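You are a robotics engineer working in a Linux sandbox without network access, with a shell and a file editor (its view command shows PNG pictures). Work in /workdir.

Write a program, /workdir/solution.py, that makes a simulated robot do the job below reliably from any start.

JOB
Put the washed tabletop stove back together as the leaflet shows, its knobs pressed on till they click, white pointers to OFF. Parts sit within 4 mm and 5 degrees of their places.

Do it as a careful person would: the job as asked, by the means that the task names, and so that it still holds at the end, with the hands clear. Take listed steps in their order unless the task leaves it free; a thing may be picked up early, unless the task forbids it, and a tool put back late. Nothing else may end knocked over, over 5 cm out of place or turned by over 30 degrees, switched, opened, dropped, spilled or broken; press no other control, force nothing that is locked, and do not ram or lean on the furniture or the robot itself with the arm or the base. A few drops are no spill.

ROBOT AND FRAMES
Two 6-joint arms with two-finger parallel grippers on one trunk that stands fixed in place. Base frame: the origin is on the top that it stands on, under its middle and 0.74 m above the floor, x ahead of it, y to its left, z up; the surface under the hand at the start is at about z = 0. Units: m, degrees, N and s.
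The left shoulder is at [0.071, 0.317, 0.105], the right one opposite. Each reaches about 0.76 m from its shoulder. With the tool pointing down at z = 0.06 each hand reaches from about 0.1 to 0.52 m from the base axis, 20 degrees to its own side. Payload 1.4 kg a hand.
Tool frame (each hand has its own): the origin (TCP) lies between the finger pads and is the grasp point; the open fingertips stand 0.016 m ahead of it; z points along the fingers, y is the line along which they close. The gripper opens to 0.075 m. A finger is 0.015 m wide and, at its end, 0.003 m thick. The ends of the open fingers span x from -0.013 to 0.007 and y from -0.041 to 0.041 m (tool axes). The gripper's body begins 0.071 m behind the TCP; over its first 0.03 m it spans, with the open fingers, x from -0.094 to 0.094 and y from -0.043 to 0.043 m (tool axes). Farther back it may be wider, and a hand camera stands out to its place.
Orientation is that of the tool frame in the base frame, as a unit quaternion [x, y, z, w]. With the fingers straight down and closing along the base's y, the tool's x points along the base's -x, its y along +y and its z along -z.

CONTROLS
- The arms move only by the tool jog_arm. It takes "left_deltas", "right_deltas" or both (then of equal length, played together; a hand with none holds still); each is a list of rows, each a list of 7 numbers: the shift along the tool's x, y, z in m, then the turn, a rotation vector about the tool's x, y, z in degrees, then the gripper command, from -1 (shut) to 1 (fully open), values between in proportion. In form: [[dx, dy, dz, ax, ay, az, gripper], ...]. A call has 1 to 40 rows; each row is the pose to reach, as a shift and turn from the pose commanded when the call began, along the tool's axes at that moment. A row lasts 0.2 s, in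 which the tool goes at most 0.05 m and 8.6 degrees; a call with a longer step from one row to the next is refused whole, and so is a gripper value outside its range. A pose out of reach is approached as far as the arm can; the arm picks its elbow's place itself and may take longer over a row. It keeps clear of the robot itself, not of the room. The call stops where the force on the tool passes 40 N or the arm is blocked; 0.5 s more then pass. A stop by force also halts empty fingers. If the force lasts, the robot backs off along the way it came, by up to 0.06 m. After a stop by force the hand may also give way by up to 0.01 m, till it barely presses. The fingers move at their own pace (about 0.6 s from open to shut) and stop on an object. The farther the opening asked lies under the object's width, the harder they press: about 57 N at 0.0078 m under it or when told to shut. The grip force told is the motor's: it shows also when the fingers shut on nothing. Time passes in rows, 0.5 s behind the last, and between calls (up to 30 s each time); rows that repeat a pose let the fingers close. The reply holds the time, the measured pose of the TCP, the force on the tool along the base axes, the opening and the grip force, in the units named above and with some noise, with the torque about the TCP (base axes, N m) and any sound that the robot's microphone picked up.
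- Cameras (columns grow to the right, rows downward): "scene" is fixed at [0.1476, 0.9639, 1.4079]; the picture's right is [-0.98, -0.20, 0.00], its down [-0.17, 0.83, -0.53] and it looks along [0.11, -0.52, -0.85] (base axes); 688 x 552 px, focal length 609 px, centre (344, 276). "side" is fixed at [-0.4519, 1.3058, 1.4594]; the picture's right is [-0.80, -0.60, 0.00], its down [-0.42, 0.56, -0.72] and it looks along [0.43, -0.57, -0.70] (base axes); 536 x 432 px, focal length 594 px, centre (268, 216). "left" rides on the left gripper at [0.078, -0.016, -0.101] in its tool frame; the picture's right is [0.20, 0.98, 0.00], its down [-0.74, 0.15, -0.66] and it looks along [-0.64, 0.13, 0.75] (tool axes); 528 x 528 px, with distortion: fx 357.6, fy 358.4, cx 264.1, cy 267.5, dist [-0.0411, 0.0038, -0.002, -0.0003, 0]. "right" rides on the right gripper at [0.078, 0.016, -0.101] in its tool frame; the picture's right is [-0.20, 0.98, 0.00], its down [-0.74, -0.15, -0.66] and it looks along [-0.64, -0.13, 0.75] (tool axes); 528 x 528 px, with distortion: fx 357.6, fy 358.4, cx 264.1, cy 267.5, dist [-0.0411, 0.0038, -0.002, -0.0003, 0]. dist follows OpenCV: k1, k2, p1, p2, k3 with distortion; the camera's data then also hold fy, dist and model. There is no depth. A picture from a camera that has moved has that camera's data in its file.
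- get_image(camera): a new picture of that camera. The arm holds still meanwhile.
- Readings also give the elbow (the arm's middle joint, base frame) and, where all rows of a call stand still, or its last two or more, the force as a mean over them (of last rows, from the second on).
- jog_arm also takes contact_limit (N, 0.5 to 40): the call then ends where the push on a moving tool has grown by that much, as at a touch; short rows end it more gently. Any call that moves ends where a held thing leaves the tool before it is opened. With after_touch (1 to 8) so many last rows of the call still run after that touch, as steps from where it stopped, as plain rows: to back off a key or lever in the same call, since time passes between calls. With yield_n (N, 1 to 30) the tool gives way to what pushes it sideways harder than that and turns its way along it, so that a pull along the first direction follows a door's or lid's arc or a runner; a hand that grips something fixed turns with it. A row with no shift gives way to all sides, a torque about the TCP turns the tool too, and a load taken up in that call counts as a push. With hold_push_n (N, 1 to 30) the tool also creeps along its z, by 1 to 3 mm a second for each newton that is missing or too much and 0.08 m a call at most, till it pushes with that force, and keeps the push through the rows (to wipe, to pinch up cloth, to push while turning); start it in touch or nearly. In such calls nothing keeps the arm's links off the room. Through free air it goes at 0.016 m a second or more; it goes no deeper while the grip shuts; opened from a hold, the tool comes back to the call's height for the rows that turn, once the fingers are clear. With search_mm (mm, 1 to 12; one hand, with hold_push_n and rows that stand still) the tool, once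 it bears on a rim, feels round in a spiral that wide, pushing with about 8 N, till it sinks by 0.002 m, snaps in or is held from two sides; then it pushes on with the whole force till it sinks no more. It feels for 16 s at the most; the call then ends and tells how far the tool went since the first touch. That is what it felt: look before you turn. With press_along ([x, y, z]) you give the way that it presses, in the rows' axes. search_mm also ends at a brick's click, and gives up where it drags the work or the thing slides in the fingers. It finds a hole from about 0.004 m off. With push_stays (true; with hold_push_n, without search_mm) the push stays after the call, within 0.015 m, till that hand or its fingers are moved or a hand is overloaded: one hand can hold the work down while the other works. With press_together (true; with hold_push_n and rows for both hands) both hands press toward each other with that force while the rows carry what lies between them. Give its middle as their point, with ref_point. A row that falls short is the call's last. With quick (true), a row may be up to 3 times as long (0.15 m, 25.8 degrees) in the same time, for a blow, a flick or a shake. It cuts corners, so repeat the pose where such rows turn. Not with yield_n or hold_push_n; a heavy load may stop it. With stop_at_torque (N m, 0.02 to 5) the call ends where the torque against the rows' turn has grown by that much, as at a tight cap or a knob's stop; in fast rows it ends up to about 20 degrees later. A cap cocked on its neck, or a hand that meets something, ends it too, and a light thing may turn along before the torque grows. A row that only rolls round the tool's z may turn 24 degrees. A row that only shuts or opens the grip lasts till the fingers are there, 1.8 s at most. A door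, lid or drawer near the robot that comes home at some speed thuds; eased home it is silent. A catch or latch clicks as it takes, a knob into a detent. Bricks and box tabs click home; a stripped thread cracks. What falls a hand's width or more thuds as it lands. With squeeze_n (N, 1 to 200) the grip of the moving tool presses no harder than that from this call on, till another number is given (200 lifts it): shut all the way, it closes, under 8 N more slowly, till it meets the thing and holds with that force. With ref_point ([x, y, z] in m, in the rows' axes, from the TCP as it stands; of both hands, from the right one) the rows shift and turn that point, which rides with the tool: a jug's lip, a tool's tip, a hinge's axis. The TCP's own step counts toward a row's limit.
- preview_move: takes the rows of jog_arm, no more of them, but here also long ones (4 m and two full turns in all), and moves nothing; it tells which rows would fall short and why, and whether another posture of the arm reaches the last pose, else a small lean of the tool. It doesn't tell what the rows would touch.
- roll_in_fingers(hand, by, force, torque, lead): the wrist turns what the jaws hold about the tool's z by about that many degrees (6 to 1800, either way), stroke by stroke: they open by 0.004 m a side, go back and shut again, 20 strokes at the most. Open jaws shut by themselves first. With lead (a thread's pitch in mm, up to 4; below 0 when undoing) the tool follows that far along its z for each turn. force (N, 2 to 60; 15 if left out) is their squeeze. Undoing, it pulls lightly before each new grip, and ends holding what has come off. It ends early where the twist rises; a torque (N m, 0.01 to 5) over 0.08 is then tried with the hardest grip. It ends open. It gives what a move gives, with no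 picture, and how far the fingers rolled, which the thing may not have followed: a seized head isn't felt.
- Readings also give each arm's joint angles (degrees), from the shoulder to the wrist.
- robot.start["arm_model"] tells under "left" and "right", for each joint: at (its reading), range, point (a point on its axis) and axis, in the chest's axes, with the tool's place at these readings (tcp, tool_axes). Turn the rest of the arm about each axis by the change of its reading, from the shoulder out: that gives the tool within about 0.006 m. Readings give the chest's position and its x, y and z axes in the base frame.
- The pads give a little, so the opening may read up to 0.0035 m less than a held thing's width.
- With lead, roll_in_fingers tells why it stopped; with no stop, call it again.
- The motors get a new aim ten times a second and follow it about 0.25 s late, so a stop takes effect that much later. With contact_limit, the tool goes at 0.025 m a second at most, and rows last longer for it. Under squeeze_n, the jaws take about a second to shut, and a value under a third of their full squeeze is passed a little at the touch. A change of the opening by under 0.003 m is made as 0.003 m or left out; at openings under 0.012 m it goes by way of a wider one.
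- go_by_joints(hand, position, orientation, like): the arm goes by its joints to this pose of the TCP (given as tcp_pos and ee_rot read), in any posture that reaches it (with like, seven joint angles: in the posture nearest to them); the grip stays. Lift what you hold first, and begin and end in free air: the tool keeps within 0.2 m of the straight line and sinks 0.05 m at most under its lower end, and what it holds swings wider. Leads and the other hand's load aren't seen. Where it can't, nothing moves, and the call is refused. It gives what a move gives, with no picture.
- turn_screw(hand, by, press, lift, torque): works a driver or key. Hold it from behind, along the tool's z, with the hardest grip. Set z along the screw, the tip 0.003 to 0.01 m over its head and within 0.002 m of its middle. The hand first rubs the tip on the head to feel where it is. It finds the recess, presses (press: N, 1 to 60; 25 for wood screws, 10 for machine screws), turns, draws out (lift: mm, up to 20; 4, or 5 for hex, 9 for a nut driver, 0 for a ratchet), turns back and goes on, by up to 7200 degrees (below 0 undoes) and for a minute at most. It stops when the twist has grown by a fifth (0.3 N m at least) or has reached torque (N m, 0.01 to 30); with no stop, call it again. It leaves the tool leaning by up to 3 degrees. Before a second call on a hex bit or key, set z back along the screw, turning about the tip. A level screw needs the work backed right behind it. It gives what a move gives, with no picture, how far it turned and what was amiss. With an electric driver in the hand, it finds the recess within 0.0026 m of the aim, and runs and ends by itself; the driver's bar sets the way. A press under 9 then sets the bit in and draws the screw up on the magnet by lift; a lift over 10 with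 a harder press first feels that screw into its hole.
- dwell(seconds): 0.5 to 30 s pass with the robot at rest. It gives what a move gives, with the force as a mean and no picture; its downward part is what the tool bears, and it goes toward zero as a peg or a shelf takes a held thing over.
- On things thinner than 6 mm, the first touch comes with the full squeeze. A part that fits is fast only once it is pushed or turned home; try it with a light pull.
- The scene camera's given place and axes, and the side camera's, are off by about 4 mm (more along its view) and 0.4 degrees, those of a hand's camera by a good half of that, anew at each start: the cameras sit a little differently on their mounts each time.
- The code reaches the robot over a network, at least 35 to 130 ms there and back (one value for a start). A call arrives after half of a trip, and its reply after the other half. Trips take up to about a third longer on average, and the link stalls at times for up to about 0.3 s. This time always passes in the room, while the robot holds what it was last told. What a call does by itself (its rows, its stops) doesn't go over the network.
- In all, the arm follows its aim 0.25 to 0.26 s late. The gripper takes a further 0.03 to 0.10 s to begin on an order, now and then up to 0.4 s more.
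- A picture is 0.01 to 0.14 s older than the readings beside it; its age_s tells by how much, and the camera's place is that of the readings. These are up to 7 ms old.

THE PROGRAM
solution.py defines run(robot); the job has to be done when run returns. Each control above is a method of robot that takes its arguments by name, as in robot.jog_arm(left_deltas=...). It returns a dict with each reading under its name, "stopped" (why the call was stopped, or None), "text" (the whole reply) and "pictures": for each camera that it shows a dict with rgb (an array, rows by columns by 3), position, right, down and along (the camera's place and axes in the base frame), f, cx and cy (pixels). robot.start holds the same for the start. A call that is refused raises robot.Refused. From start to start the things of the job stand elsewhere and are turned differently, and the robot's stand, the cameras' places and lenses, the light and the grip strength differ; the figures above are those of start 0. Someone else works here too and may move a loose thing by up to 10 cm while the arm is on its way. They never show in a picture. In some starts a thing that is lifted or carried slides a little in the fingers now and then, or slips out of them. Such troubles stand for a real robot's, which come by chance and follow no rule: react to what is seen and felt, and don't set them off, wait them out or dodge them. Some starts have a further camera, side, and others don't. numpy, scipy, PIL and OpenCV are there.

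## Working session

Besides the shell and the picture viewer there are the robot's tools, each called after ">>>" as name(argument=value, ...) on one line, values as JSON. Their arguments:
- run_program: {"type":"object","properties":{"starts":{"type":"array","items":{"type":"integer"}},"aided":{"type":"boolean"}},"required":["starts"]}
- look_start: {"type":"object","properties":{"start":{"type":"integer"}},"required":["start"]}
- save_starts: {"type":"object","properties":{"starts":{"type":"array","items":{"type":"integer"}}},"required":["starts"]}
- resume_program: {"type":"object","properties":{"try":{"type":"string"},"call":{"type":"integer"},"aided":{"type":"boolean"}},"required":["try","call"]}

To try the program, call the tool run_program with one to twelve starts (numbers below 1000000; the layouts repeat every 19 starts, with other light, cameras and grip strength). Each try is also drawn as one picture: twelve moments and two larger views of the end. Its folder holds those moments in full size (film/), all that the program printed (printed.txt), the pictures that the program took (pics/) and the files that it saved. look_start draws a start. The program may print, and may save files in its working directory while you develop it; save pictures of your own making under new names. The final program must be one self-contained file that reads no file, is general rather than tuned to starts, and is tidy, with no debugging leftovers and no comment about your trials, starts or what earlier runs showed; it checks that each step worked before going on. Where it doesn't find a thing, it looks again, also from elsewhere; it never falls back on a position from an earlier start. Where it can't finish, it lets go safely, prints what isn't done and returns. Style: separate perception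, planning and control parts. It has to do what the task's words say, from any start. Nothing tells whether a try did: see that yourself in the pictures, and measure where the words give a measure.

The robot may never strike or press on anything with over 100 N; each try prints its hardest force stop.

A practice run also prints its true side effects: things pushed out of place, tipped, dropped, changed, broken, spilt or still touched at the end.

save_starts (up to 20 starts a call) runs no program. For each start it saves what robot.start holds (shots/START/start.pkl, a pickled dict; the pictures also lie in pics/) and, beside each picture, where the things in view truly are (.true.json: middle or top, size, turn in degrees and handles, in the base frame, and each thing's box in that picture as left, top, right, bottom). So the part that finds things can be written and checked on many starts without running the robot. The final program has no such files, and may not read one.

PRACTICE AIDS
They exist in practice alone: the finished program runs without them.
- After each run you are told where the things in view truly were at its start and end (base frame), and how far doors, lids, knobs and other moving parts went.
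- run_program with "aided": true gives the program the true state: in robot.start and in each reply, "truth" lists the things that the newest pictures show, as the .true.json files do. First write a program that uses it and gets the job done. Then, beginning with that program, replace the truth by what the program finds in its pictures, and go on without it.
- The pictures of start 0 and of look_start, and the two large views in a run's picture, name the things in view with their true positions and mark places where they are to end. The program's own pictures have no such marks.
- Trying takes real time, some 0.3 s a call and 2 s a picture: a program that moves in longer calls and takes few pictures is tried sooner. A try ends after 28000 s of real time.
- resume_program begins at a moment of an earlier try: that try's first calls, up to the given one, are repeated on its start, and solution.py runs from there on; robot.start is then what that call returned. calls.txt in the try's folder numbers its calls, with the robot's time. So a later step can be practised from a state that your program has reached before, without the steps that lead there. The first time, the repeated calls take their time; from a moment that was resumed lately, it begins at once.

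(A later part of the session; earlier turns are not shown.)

```bash
cd /workdir; cat src/d_parts.py
```

```text
# ----------------------------------------------------------------------
# The loose parts
# ----------------------------------------------------------------------
# How a family looks from above: its hues, and the radii in mm that it fills and leaves free.
LOOKS = {"bowl": (("cool", "light"), [(25, 48)], [(0, 16), (59, 67)]),
         "ring": (("brass",), [(0, 22)], [(36, 44)]),
         "cover": (("cool", "dark"), [(0, 17)], [(35, 43)]),
         "support": (("cool", "dark"), [(54, 61)], [(41, 48), (68, 75)]),
         "knob": (("red",), [(0, 14)], [(26, 34)]),
         "guard": (("cool", "dark"), [], [])}
# Shiny side walls mirror the wood, so of these parts only the top keeps its hue.
TOPS = {kind: Shape([(0, kind.radius / MM, top - 0.5, top)])
        for kind, top in [(BOWL, 14)] + [(cover, 13.1) for cover in COVERS]}
TOPS[GUARD] = Shape(boxes=[(0, -4, 4, -200, 200, 67, 75)])
GAPS = {KNOB: Shape(boxes=[POINTER]), BOWL: Shape([(0, 21.3, 2.5, 3)])}
MOST_OBLIQUE = {"bowl": 76, "ring": 85, "cover": 62, "support": 72, "knob": 80}
LEAST_SCORE = {"bowl": 0.52, "ring": 0.6, "cover": 0.6, "support": 0.52, "knob": 0.6}
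FAMILIES = ("bowl", "ring", "cover", "support", "knob")
STRIPE = np.array([[x, 0, 25.2] for x in (3, 5.5, 8, 10.5, 13)]) * MM
PRONGS = np.vstack([[[r, 0, z] for r, z in ((38, 40), (44, 40), (50, 40), (56, 40), (60, 40), (60, 30), (60, 22))]
                    @ rot_z(yaw * DEG).T for yaw in (45, 135, 225, 315)]) * MM


def hues(view):
    """Maps of how brass, red, cool (unlike wood), dark and light each pixel is."""
    if view.hues is None:
        logs = np.log(cv2.GaussianBlur(view.rgb, (0, 0), 0.8) + 6)
        u, v = logs[..., 0] - logs[..., 1], logs[..., 1] - logs[..., 2]
        view.hues = {"brass": np.clip((v - 0.6 * u - 0.17) / 0.16, 0, 1),
                     "red": np.clip((u - 0.7 * v - 0.27) / 0.3, 0, 1),
                     "cool": np.clip(0.5 - u - v, 0, 0.8) * 2, "dark": -logs.mean(2) * 0.7}
        view.hues["light"] = -view.hues["dark"]
        red = view.hues["red"]
        holes = cv2.morphologyEx(red, cv2.MORPH_CLOSE, np.ones((13, 13))) - red
        view.hues["stripe"] = cv2.GaussianBlur(holes * np.exp(logs[..., 1]) / 100, (0, 0), 2.5)
    return view.hues


def hue_at(view, hue, points):
    return view.lens.lookup(hues(view)[hue], view.project(points))


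def plan_view(view, height, cell):
    """A grid of points at a height round the camera, and which of them the view shows steeply enough."""
    x, y = np.meshgrid(*(np.arange(-0.48, 0.48, cell) + middle for middle in view.eye[:2]), indexing="ij")
    points = np.stack([x, y, 0 * x + height], -1)
    valid = view.shows(points, 1) & (-unit(points - view.eye)[..., 2] > np.cos(68 * DEG))
    return points, valid.astype(np.float32)


def peaks_of(score, points, least):
    peaks = (score > least) & (score == cv2.dilate(score, np.ones((11, 11))))
    return points[peaks][np.argsort(-score[peaks])]


def seeds(view, family, level, covers):
    """Places on a level where the picture has a patch of the family's hue and size."""
    cell = 0.003
    names, filled, free = LOOKS[family]
    points, valid = plan_view(view, level + 0.009, cell)
    pixels = view.project(points)
    radius = np.hypot(*np.mgrid[-25:26, -25:26]) * cell / MM
    kernels = [sum((a <= radius) & (radius <= b) for a, b in zones).astype(np.float32) for zones in (filled, free)]
    shares = [cv2.filter2D(valid, -1, kernel / kernel.sum()) for kernel in kernels]
    score = 0
    for name in names:
        patch = view.sample(hues(view)[name], pixels) * valid
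        inside, outside = (cv2.filter2D(patch, -1, kernel / kernel.sum()) / np.maximum(share, 0.1)
                           for kernel, share in zip(kernels, shares))
        score = np.maximum(score, (inside - outside) * (shares[0] > 0.55) * (shares[1] > 0.35))
    places = peaks_of(score, points, 0.25)
    return places[view.unhidden(places, covers)][:10] - 0.009 * UP


def rim_seeds(view, kind, level):
    """Places on a level where the picture has a round edge of a part's size, whatever its hue."""
    cell, rim = 0.002, kind.shape.tubes[:, 1].max()
    points, valid = plan_view(view, level + 0.012, cell)
    along, across = np.gradient(view.sample(view.rgb, view.project(points)).mean(2))
    slope = along + 1j * across
    field = slope ** 2 / (abs(slope) ** 2 + 16) * valid
    u, v = np.mgrid[-36:37, -36:37] * cell
    kernel = np.exp(2j * np.arctan2(v, u)) * (abs(np.hypot(u, v) - rim) < 0.002 + 0.05 * rim)
    score = sum(cv2.filter2D(part(field), -1, part(kernel) / abs(kernel).sum()) for part in (np.real, np.imag))
    return peaks_of(score, points, 0.08)[:8] - 0.012 * UP


def edge_step(view, kind, frame):
    return max(0.002, min(kind.radius / 16, 0.0035), norm(frame[:3, 3] - view.eye) / 110)


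def match_outline(view, kind, frame, width, covers):
    """Measurement rows for the places near a part's outline where its hue ends."""
    step = edge_step(view, kind, frame)
    points, outwards = visible_edges(view, TOPS.get(kind, kind.shape), frame, 1.3 * step, covers, True)
    if kind in GAPS:
        inner, away = visible_edges(view, GAPS[kind], frame, 0.6 * step, covers, True)
        points, outwards = np.vstack([points, inner]), np.vstack([outwards, -away])
    if not len(points):
        return np.zeros((0, 8))
    drop = 0
    for name in LOOKS[kind.family][0]:
        values, steps = profiles(view, points, outwards, np.ceil(2 * width) + 3, hues(view)[name])
        drop = drop + np.maximum(values[:, :-4] - values[:, 4:], 0)
    offsets, heights = best_peak(drop + 1e-4, steps[2:-2], width)
    return np.c_[points, view.slopes(points, outwards), offsets, np.clip((heights - 0.04) / 0.12, 0, 1)]


def match_part(view, kind, frame, width, covers):
    return match_edges(view, *visible_edges(view, kind.shape, frame, edge_step(view, kind, frame), covers), width)


def fit(match, view, kind, frame, spread, widths, covers=(), start=None):
    """A part's pose that fits the picture, within a spread of the given pose."""
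    return adjust(lambda trial, width: match(view, kind, trial, width, covers),
                  frame, frame @ shift(z=kind.height / 2), spread, widths, start)[0]


def confirmed(found, slack):
    """The share of the measured edges that lie where they should."""
    return (found[:, 7] * np.exp(-0.5 * (found[:, 6] / slack) ** 2)).sum() / (len(found) + 3)


def agreement(match, view, kind, frame, covers=(), slack=0.9):
    return confirmed(match(view, kind, frame, slack, covers), slack)


def share_in_view(view, kind, frame, covers=()):
    points = apply(frame, outline(kind))
    return (view.shows(points) & view.unhidden(points, covers)).mean()


def has_hue(view, kind, frame):
    points = apply(frame, kind.face)
    points = points[view.shows(points, 1)]
    if not len(points):
        return False
    brass, red, cool = (hue_at(view, name, points).mean() for name in ("brass", "red", "cool"))
    if kind.family in ("ring", "knob"):
        return (brass if kind.family == "ring" else red) > 0.6
    around = hue_at(view, "cool", apply(frame, kind.face * [1.8, 1.8, 1])).mean()
    return brass < 0.3 and red < 0.3 and cool > max(0.45, around - 0.25 if kind.family == "cover" else 0)


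def best_turn(view, kind, frame):
    """The pose turned about its axis to where a support's prongs or a knob's stripe are seen."""
    if not kind.turns:
        return frame
    trials = frame @ pose(rot_z(np.linspace(0, 2 * np.pi / kind.turns, 36, False)))
    if kind is KNOB:
        return trials[hue_at(view, "stripe", apply(trials, STRIPE)).sum(1).argmax()]
    points = apply(trials, PRONGS)
    likeness = hue_at(view, "dark", points) - hues(view)["dark"].min() + hue_at(view, "cool", points)
    seen = view.shows(points, 0)
    return trials[np.where(seen, likeness, np.median(likeness)).sum(1).argmax()]


def upright(frame, level):
    return pose(rot_z(yaw_of(frame)), (frame[0, 3], frame[1, 3], level))


def slide_to(view, kind, frame, level):
    """The pose moved along the line of sight until its underside is on a level."""
    ray = apply(frame, UP * kind.height / 2) - view.eye
    return shift(*(ray * (level - frame[2, 3]) / ray[2])) @ frame


def rated(view, kind, frame, covers):
    """A part at a pose, with how well edges, outline and hue bear it out."""
    edges = agreement(match_part, view, kind, frame, covers)
    border = agreement(match_outline, view, kind, frame, covers, 1.5)
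    return Thing(kind, frame, np.sqrt(edges * border) * has_hue(view, kind, frame), norm(frame[:3, 3] - view.eye))


def fit_lying(view, kind, frame, covers):
    """A part that lies flat near the given pose."""
    spread = [0.01, 0.01, 0.005, DEG / 2, DEG / 2, 0.3]
    trial = fit(match_outline, view, kind, best_turn(view, kind, frame), spread, (7, 4), covers)
    trial = best_turn(view, kind, shift(z=frame[2, 3] - trial[2, 3]) @ trial)
    rough = fit(match_outline, view, kind, trial, spread, (4, 2), covers)
    if agreement(match_outline, view, kind, rough, covers, 2.5) < 0.35:
        return Thing(kind, rough)
    starts = [rough] + [slide_to(view, kind, rough, frame[2, 3] + dz) for dz in (0.003, -0.007)
                        if kind in (KNOB, BOWL) and abs(rough[2, 3] - frame[2, 3] - dz) > 0.003]
    fits = [fit(match_part, view, kind, start, spread, (2, 1.2, 1, 1), covers) for start in starts]
    return max((rated(view, kind, trial, covers) for trial in fits), key=lambda thing: thing.score)


def leaning(kind, frame, heading, lean):
    """A pose tilted about the part's middle towards a compass direction."""
    middle = shift(z=kind.height / 2)
    return frame @ middle @ pose(rot_z(heading) @ rot_y(lean) @ rot_z(-heading)) @ inv(middle)


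def fit_leaning(view, kind, frame, covers):
    """A part that lies tilted over an edge, near the given pose."""
    lean = min(0.45, 0.01 / kind.radius)
    spread = [0.008, 0.008, 0.004, lean / 2, lean / 2, 0.3]
    trials = []
    for heading in np.arange(0, 360, 60 if kind is KNOB else 120) * DEG:
        trial = leaning(kind, frame, heading, lean)
        for widths in ((5, 3), (3, 2)):
            trial = fit(match_outline, view, kind, best_turn(view, kind, trial), spread, widths, covers)
        trials.append(rated(view, kind, fit(match_part, view, kind, trial, spread, (2.5, 1.5, 1), covers), covers))
    return max(trials, key=lambda thing: thing.score)


def well_seen(view, thing, covers):
    family = thing.kind.family
    facing = unit(view.eye - thing.middle) @ thing.frame[:3, 2] > np.cos(MOST_OBLIQUE[family] * DEG)
    return (facing and thing.score > LEAST_SCORE[family]
            and share_in_view(view, thing.kind, thing.frame, covers) > 0.6)


def identify(view, family, place, covers):
    """The part of a family that best explains the picture at a place, or None."""
    kinds, level = [kind for kind in KINDS if kind.family == family], place[2]
    flat = [fit_lying(view, kind, shift(*place), covers) for kind in kinds]
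    best = max(flat, key=lambda thing: thing.score - 3 * abs(thing.frame[2, 3] - level))
    if 0.15 < best.score < 0.78 and family != "cover":
        for thing in sorted(flat, key=lambda thing: -thing.score)[:2]:
            start = upright(slide_to(view, thing.kind, thing.frame, level), level)
            tilted = fit_leaning(view, thing.kind, start, covers)
            steepest = min(0.75, 0.016 / thing.kind.radius)
            if tilted.score > best.score + 0.04 and 5 * DEG < tilt_of(tilted.frame) < steepest:
                best = tilted
    on_level = abs(best.frame[2, 3] - level) < 0.006 + 0.05 * norm(view.eye - place)
    return best if on_level and well_seen(view, best, covers) else None


def track(view, kind, frame, spread, covers, doubt):
    """A part near an expected pose, up to doubt pixels away; its score is the share of edges found."""
    widths = [width for width in (12, 8, 5, 3) if width <= doubt] + [2, 1.2, 1, 1]
    level = np.minimum(spread, [np.inf] * 3 + [0.01] * 2 + [np.inf])
    starts = [(frame, widths), (fit(match_part, view, kind, frame, level, widths[-6:-2], covers), widths[-3:]),
              (fit(match_outline, view, kind, frame, spread, widths[:-2], covers), widths[-4:])]
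    fits = [fit(match_part, view, kind, frame, spread, tail, covers, start) for start, tail in starts]
    seen = [Thing(kind, trial, agreement(match_part, view, kind, trial, covers, 1.1),
                  norm(trial[:3, 3] - view.eye)) for trial in fits]
    return max(seen, key=lambda thing: thing.score - 0.5 * tilt_of(inv(frame) @ thing.frame))


def fit_fallen(view, kind, frame, covers):
    """A part near a pose that may lie higher or lower than that, and lean on something."""
    lean = min(0.45, 0.014 / kind.radius)
    spread = [0.01] * 3 + [lean / 2] * 2 + [0.3]
    starts = [frame] + [leaning(kind, frame, heading * DEG, lean) for heading in range(0, 360, 72)]
    trials = [track(view, kind, best_turn(view, kind, start), spread, covers, 12) for start in starts]
    trials.sort(key=lambda thing: -thing.score)
    trials += [track(view, kind, best_turn(view, kind, thing.frame), spread, covers, 5) for thing in trials[:2]]
    best = max(trials, key=lambda thing: thing.score - 0.1 * tilt_of(thing.frame))
    best.score *= has_hue(view, kind, best.frame)
    return best


def track_held(view, kind, tool, hold):
    """A part in the fingers, where it may have slid along the pads or turned between them."""
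    spread = [0.001] * 3 + [0.01] * 3 if kind is GUARD else [0.002] * 3 + [0.04] * 3
    seen = track(view, kind, tool @ hold, spread, [], 8)
    if seen.score < 0.55:
        tips = shift(z=0.01)
        turns = [rot_y(turn * DEG) for turn in range(-40, 41, 8)] + [rot_x(turn * DEG) for turn in (-22, -12, 12, 22)]
        slides = [shift(z=-drop) @ tool @ tips @ pose(turn) @ inv(tips) @ hold
                  for drop in (0, 0.005, 0.01) for turn in turns]
        slides.sort(key=lambda frame: -agreement(match_part, view, kind, frame, [], 3))
        for frame in slides[:6]:
            slid = track(view, kind, frame, spread, [], 8)
            seen = slid if slid.score > seen.score + 0.05 else seen
    return seen


def rests_at(seen, target):
    """Whether a part that has been seen lies at a pose, as far as a picture can tell."""
    off = inv(target) @ seen.frame
    if seen.kind is GUARD:
        ends = np.array([[0, -0.19, 0], [0, 0.19, 0]])
        return seen.score > 0.45 and (abs(apply(off, ends) - ends) < [0.0045, 0.005, 0.006]).all()
    turned = abs(yaw_of(off)) > 4.5 * DEG and seen.kind.turns
    return (seen.score > 0.45 and norm(off[:2, 3]) < 0.0045 and abs(off[2, 3]) < HOME
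            and tilt_of(off) < 4.5 * DEG and not turned)


def sight_seat(view, kind, seat, covers):
    """A seat's pose as a view shows what the part goes onto there; None if that isn't there."""
    shape, place = kind.guide
    middle = (seat @ place)[:3, 3]
    covers = [body for body in covers if body[0] is not shape or norm(body[1][:3, 3] - middle) > 0.02]

    def measure(frame, width):
        return match_edges(view, *visible_edges(view, shape, frame @ place, 0.0015, covers), width)

    seen, _ = adjust(measure, seat, seat, [0.002, 0.002, 0.0008] + [0.002] * 3, (5, 3, 2, 1.2, 1, 1))
    return seen if confirmed(measure(seen, 1.1), 1.1) > 0.35 else None


def track_guard(views, frame, spread, covers, slide=0.0):
    """The guard near an expected pose, or up to slide along its length, from several views at once."""
    def measure(trial, width):
        return np.vstack([match_part(view, GUARD, trial, width, covers) for view in views])

    def fitted(expected, *searches):
        fits = [adjust(measure, expected, expected @ shift(z=GUARD.height), spread, widths)[0] for widths in searches]
        return max(fits, key=lambda trial: confirmed(measure(trial, 1.1), 1.1))

    def support(trial):
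        found = measure(trial, 1.5)
        return (confirmed(found, 1.5) - 0.35) * (len(found) + 3)

    seen = fitted(frame, (12, 8, 5, 3, 2, 1.2, 1), (5, 3, 2, 1.2, 1))
    if slide:
        seen = max((seen @ shift(y=y) for y in np.arange(-slide, slide, 0.002)), key=support)
        seen = fitted(seen, (2, 1.2, 1, 1))
    return Thing(GUARD, seen, confirmed(measure(seen, 1.1), 1.1))


def overlap(a, b):
    if GUARD in (a.kind, b.kind):
        return a.kind is b.kind
    return norm(a.middle - b.middle) < 0.8 * (a.kind.radius + b.kind.radius)


def merit(thing):
    """How much a sighting counts against others of the same place."""
    return thing.score - max(thing.range - 0.25, 0) + 3 * thing.kind.radius + 0.25 * thing.kind.is_wide


def find_parts(view, families, level, covers):
    """All parts of the families that a view shows at about a level."""
    fits = [identify(view, family, place, covers) for family in families
            for place in seeds(view, family, level, covers)]
    found = []
    for thing in sorted(filter(None, fits), key=merit, reverse=True):
        if not any(overlap(thing, other) for other in found):
            found.append(thing)
    return found


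def find_guard(views, level):
    """Rough pose of the guard standing on a level: a long grey bar at the height of its trim."""
    cell = 0.002
    x, y = np.meshgrid(np.arange(0, 0.75, cell), np.arange(-0.9, 0.9, cell), indexing="ij")
    points = np.stack([x, y, 0 * x + level + GUARD.height - 0.002], -1)
    total, count = 0, 0
    for view in views:
        shown = (view.shows(points) & (norm(points - view.eye) < 0.5)).astype(np.float32)
        patch = view.sample(hues(view)["cool"] + 0.5 * hues(view)["dark"], view.project(points))
        ridge = np.clip(cv2.morphologyEx(patch, cv2.MORPH_TOPHAT, np.ones((9, 9))), 0, 0.4)
        total, count = total + ridge * shown, count + shown
    evidence = total / (count + 0.3)
    u, v = np.mgrid[-110:111, -110:111] * cell
    best = 0.05, None
    for yaw in np.arange(0, 180, 1.5) * DEG:
        across, along = abs(u * np.cos(yaw) + v * np.sin(yaw)), abs(v * np.cos(yaw) - u * np.sin(yaw))
        bar = (across < 0.004) & (along < 0.2)
        beside = (across < 0.014) & (along < 0.215) & ((across > 0.007) | (along > 0.203))
        score = cv2.filter2D(evidence, -1, (bar / bar.sum() - beside / beside.sum()).astype(np.float32))
        index = np.unravel_index(score.argmax(), score.shape)
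        if score[index] > best[0]:
            best = score[index], pose(rot_z(yaw), (x[index], y[index], level))
    return best[1]
```

```bash
cd /workdir; cat src/e_motion.py src/f_grasps.py src/g_control.py
```

```text
# ======================================================================
# Planning
# ======================================================================
@functools.lru_cache(None)
def hand_spheres(side, opening):
    """Centres in the tool frame and radii that cover fingers, housing and camera."""
    fingers = np.vstack([finger_points(opening, sign, 5) for sign in (1, -1)])
    housing = [[x, y, -0.088] for x in np.linspace(-0.08, -0.008, 4) for y in (-0.03, 0, 0.03)]
    camera = [[x, y - 0.016 * side, z] for y in (-0.014, 0.014)
              for x, z in ((0.087, -0.09), (0.104, -0.111), (0.067, -0.108), (0.04, -0.115))]
    radii = np.r_[np.clip(-0.12 * fingers[:, 2], 0, None), [0.02] * len(housing), [0.005] * len(camera)]
    return np.vstack([fingers, housing, camera]), radii


def link_spheres(side, q):
    """Centres and radii that cover the arm from the elbow to the back of the hand."""
    tool, points, axes = chain(side, q)
    elbow, pitch, swivel = (points[..., k, :] for k in (2, 3, 4))
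    links = [(elbow, pitch, 6), (swivel - 0.07 * axes[..., 4, :], swivel, 2),
             (swivel, tool[..., :3, 3] + tool[..., :3, :3] @ [-0.044, 0, -0.11], 2)]
    centres = [a + (b - a) * k / n for a, b, n in links for k in range(n + 1)]
    return np.stack(centres, -2), np.full(len(centres), 0.042)


def arm_points(side, q):
    """Points spread over a whole arm."""
    tool, joints, _ = chain(side, q)
    return np.vstack([np.linspace(joints[0], joints[2], 4), link_spheres(side, q)[0],
                      apply(tool, hand_spheres(side, FULL_OPENING)[0][::12])])


def segment_distance(points, a, b):
    along, offset = (b - a)[:, None], points - a[:, None]
    share = np.clip((offset * along).sum(-1) / (along * along).sum(-1), 0, 1)
    return norm(offset - share[..., None] * along)


class Space:
    """The room that one arm has: floor, fixed and loose bodies, the other arm and its own links."""

    def __init__(self, model, bodies, other_arm, floor, tried=()):
        self.model, self.bodies, self.other_arm, self.floor = model, bodies, other_arm, floor
        self.tried = tried      # tool poses that have led to setbacks

    def gaps(self, points, radii, far=0.04):
        """Distance of each sphere from the nearest body, up to far."""
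        gaps = np.full(points.shape[:-1], far) + radii
        low, high = points.min((0, 1)) - 0.09, points.max((0, 1)) + 0.09
        for shape, frame in self.bodies:
            if norm(frame[:3, 3] - np.clip(frame[:3, 3], low, high)) < shape.reach:
                near = ((points - frame[:3, 3]) ** 2).sum(-1) < (shape.reach + far + radii) ** 2
                gaps[near] = np.minimum(gaps[near], shape.distance(apply(inv(frame), points[near])))
        return gaps - radii

    def distances(self, q, opening, load=None):
        """For each posture, how near arm, hand and load (points in the tool frame) come to
        any body, and the height of their lowest point."""
        q = np.atleast_2d(q)
        points, radii = hand_spheres(self.model.side, round(opening, 3))
        if load is not None:
            points, radii = np.vstack([points, load]), np.r_[radii, np.zeros(len(load))]
        points = apply(self.model.tool(q), points)
        joints = chain(self.model.side, q)[1]
        own = (segment_distance(points, joints[:, 1], joints[:, 2]) - radii).min(1) - 0.04
        if load is not None:
            own = np.minimum(own, segment_distance(points[:, -len(load):], joints[:, 2], joints[:, 3]).min(1) - 0.04)
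        links, link_radii = link_spheres(self.model.side, q)
        coarse = np.concatenate([points[:, ::12], links], 1)
        apart = norm(coarse[:, :, None] - self.other_arm).min((1, 2)) - 0.1
        points, radii = np.concatenate([points, links], 1), np.r_[radii, link_radii]
        return np.minimum.reduce([self.gaps(points, radii).min(1), apart, own]), (points[..., 2] - radii).min(1)

    def clearance(self, q, opening, load=None):
        gap, lowest = self.distances(q, opening, load)
        return np.minimum(gap, lowest - self.floor)

    def route(self, start, goal, opening, load=None):
        """Postures from start to goal that keep as clear of everything as can be, or None."""
        ramp = 0.25 * np.linspace(0, 1, 33)
        ends = self.distances([start, goal], opening, load)
        wanted = [np.minimum(most, np.minimum(first + ramp, last + ramp[::-1]))
                  for most, (first, last) in zip((0.025, self.floor + 0.025), ends)]
        best = np.inf, None
        for path in detours(start, goal):
            if (joint_room(path).min() < min(0, joint_room(path[[0, -1]]).min()) - DEG
                    or path[:, 2].min() < min(start[2], goal[2], 55 * DEG) - DEG):
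                continue
            gap, lowest = self.distances(path, opening, load)
            short = (max((wanted[0] - gap).max(), 0.5 * (wanted[1] - lowest).max())
                     + 10 * max((np.minimum(wanted[0], 0) - gap).max(), 0))
            detour = (abs(np.diff(path, axis=0)).sum(0) - abs(goal - start)).max()
            best = min(best, (short + 0.005 * detour, path), key=lambda option: option[0])
            if short < 0.003:
                break
        return best[1]


def detours(start, goal):
    """Paths between two postures: straight in the joints, then arched, then bent more and more at random."""
    even = np.linspace(0, 1, 33)[:, None]
    share = even - 0.7 * np.sin(2 * np.pi * even) / (2 * np.pi)
    plateau = np.sin(np.pi / 2 * np.clip(np.minimum(share, 1 - share) / 0.3, 0, 1))

    def bent(arch, dwell, bulge=0.0):
        across = np.clip((share - dwell) / (1 - 2 * dwell), 0, 1)
        path = start + (goal - start) * across + bulge * np.sin(np.pi * across)
        rise = arch * DEG * plateau[:, 0]
        path[:, 1] -= rise
        path[:, 3] += np.clip(JOINT_HIGH[3] - 2 * DEG - path[:, 3], -90, rise)
        return path

    for arch, dwell in ((0, 0), (3, 0), (6, 0), (6, 0.2), (12, 0), (12, 0.2), (20, 0), (20, 0.25), (32, 0.25)):
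        yield bent(arch, dwell)
    dice = np.random.default_rng(0)
    for size in np.linspace(0.3, 1.3, 160):
        turret, fold, swivel, roll = dice.normal(0, [15, 20, 10, 25]) * DEG * size
        yield bent(dice.uniform(0, 30) * size, dice.uniform(0.05, 0.3),
                   np.array([turret, -fold, fold, 0, swivel, roll]))


def parking(space):
    """A folded posture, turned as far away from the other arm as there is room for."""
    q = np.array([[heading * space.model.side, -8, 94, 78, 0, 0] for heading in range(75, 0, -10)]) * DEG
    return q[np.argmax(np.minimum(space.clearance(q, FULL_OPENING), 0.04))]


def viewpoints(model, target, distances):
    """Postures from which the hand's camera has the target in the free part of its picture."""
    heading = np.arctan2(*(target - arm_base(model.side))[1::-1])
    yaw, lean, distance = (grid.ravel() for grid in np.meshgrid(
        heading + np.arange(-90, 91, 18) * DEG, np.arange(-30, 51, 8) * DEG, distances))
    rot = tool_rotation(yaw, lean)
    ray = rot @ model.mount[:3, :3] @ unit(np.array([0, -0.42, 1]))
    q, room = model.joints(pose(rot, target - ray * distance[:, None] - rot @ model.mount[:3, 3]))
    return q[room > 4 * DEG]


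def overviews(model):
    """Postures that hold the camera high over the arm's whole working area."""
    heading, reach, height, lean, turn = (grid.ravel() for grid in np.meshgrid(
        np.arange(-100, 101, 12.5) * DEG, [0.16, 0.24, 0.32, 0.4, 0.48], [0.13, 0.19, 0.25],
        np.arange(-20, 41, 10) * DEG, np.array([-70, 0, 70]) * DEG))
    place = np.c_[reach * np.cos(heading), reach * np.sin(heading), height] + arm_base(model.side) * [1, 1, 0]
    q, room = model.joints(pose(tool_rotation(heading + turn, lean), place))
    return q[room > 4 * DEG]


def coverage(model, lens, q, points, margin, farthest):
    """For each posture, which points its picture would show well enough."""
    camera = model.tool(q) @ model.mount
    rays = points - camera[:, None, :3, 3]
    steep = -unit(rays)[..., 2] > np.cos(60 * DEG)
    return lens.shows(apply(inv(camera), points), margin) & steep & (norm(rays) < farthest)


def first_clear(space, q, costs, opening, least=0.02):
    """The cheapest of the postures that keeps its distance from everything, or None."""
    order = np.argsort(costs)[:np.isfinite(costs).sum()]
    for k in range(0, len(order), 20):
        batch = order[k:k + 20]
        clear = space.clearance(q[batch], opening) > least
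        if clear.any():
            return q[batch[clear.argmax()]]
    return None


REGRIP_COST, SLANT_COST = 1.5, 2.5
LEANS = np.array([-35, -24, -12, 0, 8, 16, 24, 30, 35, 40, 45, 52, 60, 68])
# How far, in degrees, the jaws may be askew to a part and still right it as they close.
SLANTS = {"bowl": 12, "ring": 9, "cover": 4, "support": 15, "guard": 0, "knob": 18}


def pinch(place, heading, lean, tip, band):
    """The tool's pose with its lowest point at the height tip, and its pads round place within a band of heights."""
    rot = tool_rotation(heading * DEG, lean * DEG)
    pad = np.array([[x, 0, z] for z in np.linspace(0.016, -0.02, 37) for x in np.arange(
        FINGER_FRONT, np.interp(-z, -FINGER[:, 0], FINGER[:, 1]), -MM)]) @ rot.T
    lift = tip * MM - pad[:, 2].min()
    touching = pad[(band[0] * MM <= pad[:, 2] + lift) & (pad[:, 2] + lift <= band[1] * MM)]
    return pose(rot, np.r_[np.array(place) * MM - touching[:, :2].mean(0), lift])


@functools.lru_cache(None)
def grips(kind):
    """The ways to hold a part: tool poses in its frame, widths between the pads, and costs."""
    across, prong = 2 * kind.radius / MM, 51 * np.sqrt(0.5)
    holds = {  # place, heading, height of the fingertips, band of heights that is gripped, width, cost
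        "bowl": [((0, y), 0, 5.5, (5.5, 14), 2, 0) for y in (-51, 51)],
        "ring": [((0, 0), 0, tip, (tip, 17), across, cost) for tip, cost in ((4.5, 0), (8, 0.7))],
        "cover": [((0, 0), 0, 4.5, (6, 13.1), across, 0)],
        "support": [((prong, prong), heading, 28, (34, 44.5), 5.2, 0) for heading in (45, 225)],
        "guard": [((0, y), 90, 58, (67, 75), 8, abs(y) / 30) for y in (-60, -30, 0, 30)],
        "knob": [((0, 0), heading, 12, (12, 25), 10.8, 0) for heading in (0, 180)]
                + [((0, 0), heading, 3, (3, 8.9), across, 2) for heading in range(0, 360, 20)],
    }[kind.family]
    rows = [(pinch(place, heading, lean, tip, band), width * MM, cost)
            for place, heading, tip, band, width, cost in holds for lean in LEANS]
    return tuple(np.array(column) for column in zip(*rows))


def alike(kind, frame):
    """All poses in which a part is as good as in the given one."""
    return frame @ pose(rot_z(np.linspace(0, 2 * np.pi, kind.turns or 36, False)))


def open_for(width):
    return min(width + 0.022, FULL_OPENING)


def hover_height(kind):
    return max(kind.lead, 0.014) + 0.026


def tool_costs(space, tools, opening, hover, floor, caution=1.0):
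    """How awkward each tool pose is to come down to from a height; inf if it can't be done."""
    (high, room_above), (low, room) = space.model.joints(shift(z=hover) @ tools), space.model.joints(tools)
    room = np.minimum(room, room_above)
    usable = room > 3 * DEG * caution
    costs = np.full(len(tools), np.inf)
    if usable.any():
        high, low = high[usable], low[usable]
        gap, lowest = space.distances(np.vstack([low, (low + high) / 2, high]), opening)
        gap, lowest = gap.reshape(3, -1).min(0), lowest[:len(low)]
        lean = np.arccos(np.clip(-tools[usable, 2, 2], -1, 1))
        cost = ((lean / (28 * DEG)) ** 2 + np.clip(1.5 - room[usable] / (7 * DEG), 0, None) ** 2
                + np.clip(1.5 - low[:, 2] / (30 * DEG), 0, None) * 2 + np.clip(2 - gap / 0.006, 0, None) ** 2
                + (low[:, 4] / (45 * DEG)) ** 2 + (low[:, 5] / (150 * DEG)) ** 2)
        costs[usable] = np.where((gap > 0.002 * caution) & (lowest > floor + 0.001), cost, np.inf)
    for tried in space.tried:
        apart = norm((tools - tried)[:, :3, 3]) / 0.08 + norm((tools - tried)[:, :3, :3].reshape(-1, 9)) / 0.6
        costs += 2 * np.clip(1 - apart / 2, 0, None)
    return costs


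def slanted(holds, widths, slant):
    """Grips with the hand tipped sideways about its fingertips, and raised to keep the lower one clear."""
    closing, tips = holds[:, :3, 1], apply(holds, [[0, 0, 0.014]])[:, 0]
    turn = pose(Rotation.from_rotvec(np.cross(closing, UP) * slant).as_matrix())
    rise = np.clip((widths / 2 + 0.011) * abs(np.sin(slant)) - 0.0025, 0, None)
    return pose(pos=tips + np.outer(rise, UP)) @ turn @ pose(pos=-tips) @ holds


def grip_costs(space, kind, frame, slant=0.0):
    """For each of a part's grips: the cost of using it at a pose, the tool's pose, and the part's in the tool.

    slant is in units of what the part tolerates.
    """
    holds, widths, _ = grips(kind)
    turned = alike(kind, frame)
    tools = turned[:, None] @ slanted(holds, widths, slant * SLANTS[kind.family] * DEG)
    floor = max(apply(frame, outline(kind))[:, 2].min(), frame[2, 3] - 0.002)
    hover = hover_height(kind) + (0.02 if kind is GUARD else 0)
    costs = np.empty(tools.shape[:2])
    for width in np.unique(widths):
        some = tools[:, widths == width]
        costs[:, widths == width] = tool_costs(space, some.reshape(-1, 4, 4), open_for(width),
                                               hover, floor).reshape(some.shape[:2])
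    best = costs.argmin(0)
    return (costs.min(0) + SLANT_COST * abs(slant) ** 1.5, tools[best, np.arange(len(holds))],
            inv(turned[best] @ holds) @ frame)


def tipping_cost(degrees):
    """The price of setting a part down on one edge, from where it rocks flat."""
    return np.where(abs(degrees) <= 30, (degrees / 15) ** 2, np.inf)


def tipped(kind, place, hold):
    """Poses in which a held part may be let go at a free place, level or on one edge, and their costs."""
    closing = unit(hold[1, :3] * [1, 1, 0])
    angles = np.array([0] if kind is GUARD else [0, -10, 10, -20, 20, -30, 30])
    vectors = np.vstack([np.outer(angles, closing), np.outer(angles[1:5], np.cross(closing, UP))])
    turns = pose(Rotation.from_rotvec(vectors * DEG).as_matrix())
    turns[:, 2, 3] = -apply(turns, outline(kind))[..., 2].min(1)
    spins = np.zeros(1) if kind in (GUARD, KNOB) else np.arange(36) * 10 * DEG
    poses = place @ pose(rot_z(spins))[:, None] @ turns
    return poses.reshape(-1, 4, 4), np.tile(tipping_cost(norm(vectors)), len(poses))


@dataclasses.dataclass
class Transfer:
    """One arm takes a part with a grip and sets it down: on a seat, or where it can be gripped anew."""
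    cost: float
    arm: str
    tool: np.ndarray
    hold: np.ndarray        # the part's pose in the tool frame once the pads have lined it up
    width: float
    target: np.ndarray
    final: bool


def plan_transfer(spaces, thing, seat, stops, arms=tuple(SIDE)):
    """The first leg of the easiest way to bring a part to a seat, with one stop if that helps.

    Each stop is a pose, and whether the part has to go over a guide there.
    """
    kind = thing.kind
    _, widths, own = grips(kind)
    picks = [(name, *grip_costs(spaces[name], kind, thing.frame)) for name in arms]
    for slant in (1, 1.7, 2.4) if SLANTS[kind.family] else ():
        if min((pick[1] + own).min() for pick in picks) > SLANT_COST * slant ** 1.5 + 1:
            picks += [(name, *grip_costs(spaces[name], kind, thing.frame, way * slant))
                      for name in arms for way in (-1, 1)]
    finals = {name: 1.5 * grip_costs(space, kind, seat)[0] for name, space in spaces.items()}

    def leg(places, target, extra, final):
        for name, costs, tools, holds in picks:
            costs = costs + own + places[name]
            k = costs.argmin()
            yield Transfer(costs[k] + extra, name, tools[k], holds[k], widths[k], target, final)

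    best = min(leg(finals, seat, 0, True), key=lambda plan: plan.cost)
    least = min((pick[1] + own).min() for pick in picks) + min(costs.min() for costs in finals.values())
    for stop, guided in stops if best.cost > least + REGRIP_COST else ():
        there = {name: grip_costs(space, kind, stop)[0] for name, space in spaces.items()}
        onward = REGRIP_COST + min((there[name] + own + finals[name]).min() for name in spaces)
        if not guided:
            there = {name: (costs.reshape(-1, 1, len(LEANS)) + tipping_cost(LEANS[:, None] - LEANS)).min(2).ravel()
                     for name, costs in there.items()}
        best = min(best, *leg({name: 0.6 * costs for name, costs in there.items()}, stop, onward, False),
                   key=lambda plan: plan.cost)
    return best if np.isfinite(best.cost) else None


def descent(start, gate, end):
    """Heights for the rows of a straight way down, and the number of the row at the gate."""
    gate = min(gate, start - 0.012)
    above = np.linspace(start, gate, 8)
    return np.r_[above, np.linspace(gate, end, int((gate - end) / 0.003) + 2)[1:]], len(above) - 1


# Marks for the guard, in mm: each end across its slot, shift towards the first end, each end's height.
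# One end after the other zigzags down onto its clip, so that it drops into the slot as it brushes over it.
SWING = 3.3
THREADING = [
    np.vstack([np.linspace([0, 0, -6, 42, 56], [0, 0, -6, 19.5, 33.5], 15) + np.outer(
        (-1) ** np.arange(15), [SWING, SWING, 0, 0, 0]), [[0, 0, -6, 13, 33], [0, 0, 3, 13, 34]]]),
    np.vstack([np.linspace([0, 0, 3, 14, 38], [0, 0, 3, 10, 19.5], 13) + np.outer(
        (-1) ** np.arange(13), [0, SWING, 0, 0, 0]), [[0, 0, 2, 6, 12], [0, 0, 0, 1, 3], [0, 0, 0, -4, -4]]])]


def guard_poses(seat, first, marks):
    """Poses of the guard over its seat; first is the side (1 or -1) of the end that goes ahead."""
    across_first, across_second, along, height_first, height_second = marks.T * MM
    slope = first / (2 * GUARD.radius)
    turn = rot_z(slope * (across_second - across_first)) @ rot_x(slope * (height_first - height_second))
    place = np.c_[(across_first + across_second) / 2, first * along, (height_first + height_second) / 2]
    return seat @ pose(turn, place)


def guard_ends(seat, first, frame):
    """The lower corners of the guard, first end first, in the frame of its seat."""
    return apply(inv(seat) @ frame, np.outer([first, -first], [0, GUARD.radius, 0]))


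def centred(hold, planned):
    """A part's pose in the tool frame once the pads have lined it up as planned along their closing axis."""
    turn = Rotation.align_vectors([[0, 1, 0]], [hold[:3, :3] @ planned[1, :3]])[0].as_matrix()
    tips = shift(z=0.012)
    hold = tips @ pose(turn) @ inv(tips) @ hold
    return shift(y=planned[1, 3] - hold[1, 3]) @ hold


def settled(seen, before):
    """A newly seen pose, level if it is nearly so, and not spun about the axis of a round part."""
    frame = seen.frame
    if tilt_of(frame) < 3 * DEG and seen.kind is not GUARD:
        middle = shift(z=seen.kind.height / 2)
        frame = pose(rot_z(yaw_of(frame)), (frame @ middle)[:3, 3]) @ inv(middle)
    return frame if seen.kind.turns else frame @ pose(rot_z(yaw_of(inv(frame) @ before)))


# ======================================================================
# Control
# ======================================================================
class Setback(Exception):
    """A step didn't work; the caller may look again and repeat it."""


def read_pose(reply, name):
    return pose(Rotation.from_quat(reply[name + "_ee_rot"]).as_matrix(), reply[name + "_tcp_pos"])


def posture_of(reply, name):
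    side = SIDE[name]
    j = np.array(reply[name + "_joint angles"]) * DEG
    rough = np.array([-side * j[0], j[1], j[3], j[4], -side * (j[5] - np.pi / 2), -side * j[6]])
    fine = inverse(side, read_pose(reply, name))
    return fine if abs(fine - rough).max() < 0.4 * DEG else rough


class Arm:
    """One arm's readings and commands, in the joint angles that its motors read."""
    LAG = np.array([0.25, 0.55, 0.5, 0.55, 0.4, 0.35]) * DEG     # how far friction keeps a joint behind
    RUN_IN = 1.2 * DEG                                            # how far it must go to lag that steadily

    def __init__(self, robot, name):
        self.robot, self.name, self.side = robot, name, SIDE[name]
        self.clicked = False
        self.read(robot.start)
        self.aim = forward(self.side, self.q)
        self.aim_known = False
        self.opening = FULL_OPENING
        self.bias = np.zeros(6)

    def read(self, reply):
        self.reply = reply
        self.q = posture_of(reply, self.name)
        self.width = reply[self.name + "_gripper_width"]
        self.clicked |= any(sound in str(reply.get("heard")) for sound in ("snap", "click"))

    def play(self, poses, **options):
        """Send poses as rows of one call; returns why it was cut short, or None."""
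        steps = to_vector(inv(self.aim) @ np.asarray(poses)) * ([1] * 3 + [1 / DEG] * 3)
        rows = np.c_[steps, np.full(len(steps), 2 * self.opening / FULL_OPENING - 1)]
        try:
            self.read(self.robot.jog_arm(**{self.name + "_deltas": rows.tolist()}, **options))
        except self.robot.Refused as refusal:
            raise Setback("a move was refused: %s" % refusal) from refusal
        self.aim = poses[-1]
        trouble = self.reply["stopped"] or ("out of reach" if "out of reach" in self.reply["text"] else None)
        if trouble or "hold_push_n" in options:
            self.aim, self.aim_known = forward(self.side, self.q), False
        return trouble

    def run(self, postures, **options):
        """Go through postures, a row each, with rows added where a step would be too long."""
        poses = [self.aim]
        for target in forward(self.side, np.clip(postures, JOINT_LOW - DEG, JOINT_HIGH + DEG)):
            origin, step = poses[-1], to_vector(inv(poses[-1]) @ target)
            count = int(max(norm(step[:3]) / 0.046, norm(step[3:]) / (8 * DEG))) + 1
            poses += [origin @ from_vector(step * (k + 1) / count) for k in range(count)]
        for k in range(1, len(poses), 40):
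            stopped = self.play(poses[k:k + 40], **options)
            if stopped:
                return stopped
        return None

    def travel(self, path, speed=1.0):
        """Follow a path of postures, starting and ending gently."""
        places = forward(self.side, path)
        steps = to_vector(inv(places[:-1]) @ places[1:])
        length = np.r_[0, np.cumsum(np.maximum.reduce([
            norm(steps[:, :3]) / 0.04, norm(steps[:, 3:]) / (7 * DEG),
            abs(np.diff(path, axis=0)).max(1) / (8 * DEG)]) + 1e-6)]
        count = int(length[-1] / speed) + 4
        pace = np.minimum(np.minimum(np.arange(1, count + 1), np.arange(count, 0, -1)), 4)
        marks = np.cumsum(pace) / pace.sum() * length[-1]
        rows = np.stack([np.interp(marks, length, column) for column in path.T], 1)
        self.must(self.run(np.vstack([rows, rows[-1:]])))

    def rehearse(self, path, gate, tolerance):
        """Rows that follow a path exactly from its row number gate on, in spite of friction and sag.

        The arm runs up to the gate until it arrives within the tolerance, and ends at the first row.
        """
        way = np.where(path[-1] >= path[gate], 1, -1)
        fade = np.clip(1 - np.arange(len(path)) / (gate - 1), 0, 1)[:, None]
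        lacking = np.maximum(self.RUN_IN - (path[gate - 1] - path[0]) * way, 0)
        rows = path + way * (self.LAG - lacking * fade)
        rows = np.vstack([rows[0] - 2 * way * self.LAG, rows])
        self.bias = np.zeros(6)
        for attempt in range(4):
            self.must(self.run(np.vstack([rows[:1], rows[:gate + 2], rows[gate + 1]]) + self.bias))
            miss = to_vector(inv(forward(self.side, path[gate])) @ forward(self.side, self.q))
            back = rows[gate::-2] + self.bias
            self.bias += (path[gate] - self.q) * (1 if attempt == 0 else 0.7)
            self.must(self.run(np.vstack([back, rows[0] + self.bias])))
            if norm(miss[:3]) + 0.03 * norm(miss[3:]) < tolerance:
                break
        return rows + self.bias

    def follow(self, path):
        """Go along a short path, each joint led by its lag."""
        lead = np.sign(np.gradient(path, axis=0)) * self.LAG
        self.must(self.run((path + lead + self.bias)[np.r_[:len(path), -1]]))

    def weave(self, path, free):
        """Go to and fro through postures; the first free ones touch nothing and teach how to hit each side."""
        before, command = self.q, np.nan_to_num(inverse(self.side, self.aim) - self.q) + self.q
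        bias = np.array([command - self.q] * 2)
        for k, q in enumerate(path):
            rows = np.linspace(command, q + np.sign(q - before) * self.LAG + bias[k % 2], 5)[1:]
            self.must(self.run(rows))
            if k < free:
                bias[k % 2 if k else slice(None)] += 0.7 * (q - self.q)
            before, command = q, rows[-1]

    def press(self, down, force):
        """Push straight along a direction in the tool frame."""
        self.play([self.aim] * 12, hold_push_n=force, press_along=list(down))
        print("   press", self.reply["stopped"], self.reply.get("heard"))

    def feel_round(self, down, reach):
        """Push gently along a direction in the tool frame, circling until the load sinks in."""
        self.play([self.aim] * 6, hold_push_n=6, search_mm=reach / MM, press_along=list(down))
        print("   feel", self.reply["stopped"], self.reply.get("heard"))

    def must(self, trouble):
        if trouble:
            raise Setback("the %s arm was held up: %s" % (self.name, trouble))

    def grip(self, opening):
        self.opening = float(np.clip(opening, 0, FULL_OPENING))
        self.play([self.aim] * 4)

    def open_wide(self):
        if self.opening < FULL_OPENING:
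            self.grip(FULL_OPENING)

    def holds(self, width, slack=0.004):
        """Whether the shut fingers have something of about this width between them."""
        return self.opening == 0 and self.width > 0.0008 and abs(self.width - width) < slack

    def rezero(self):
        """In free air, make the commanded pose known again after a stop or a push."""
        here = forward(self.side, self.q)
        try:
            self.read(self.robot.go_by_joints(
                hand=self.name, position=here[:3, 3].tolist(),
                orientation=Rotation.from_matrix(here[:3, :3]).as_quat().tolist(),
                like=list(self.reply[self.name + "_joint angles"])))
        except self.robot.Refused:
            return
        self.aim, self.aim_known = here, True
```

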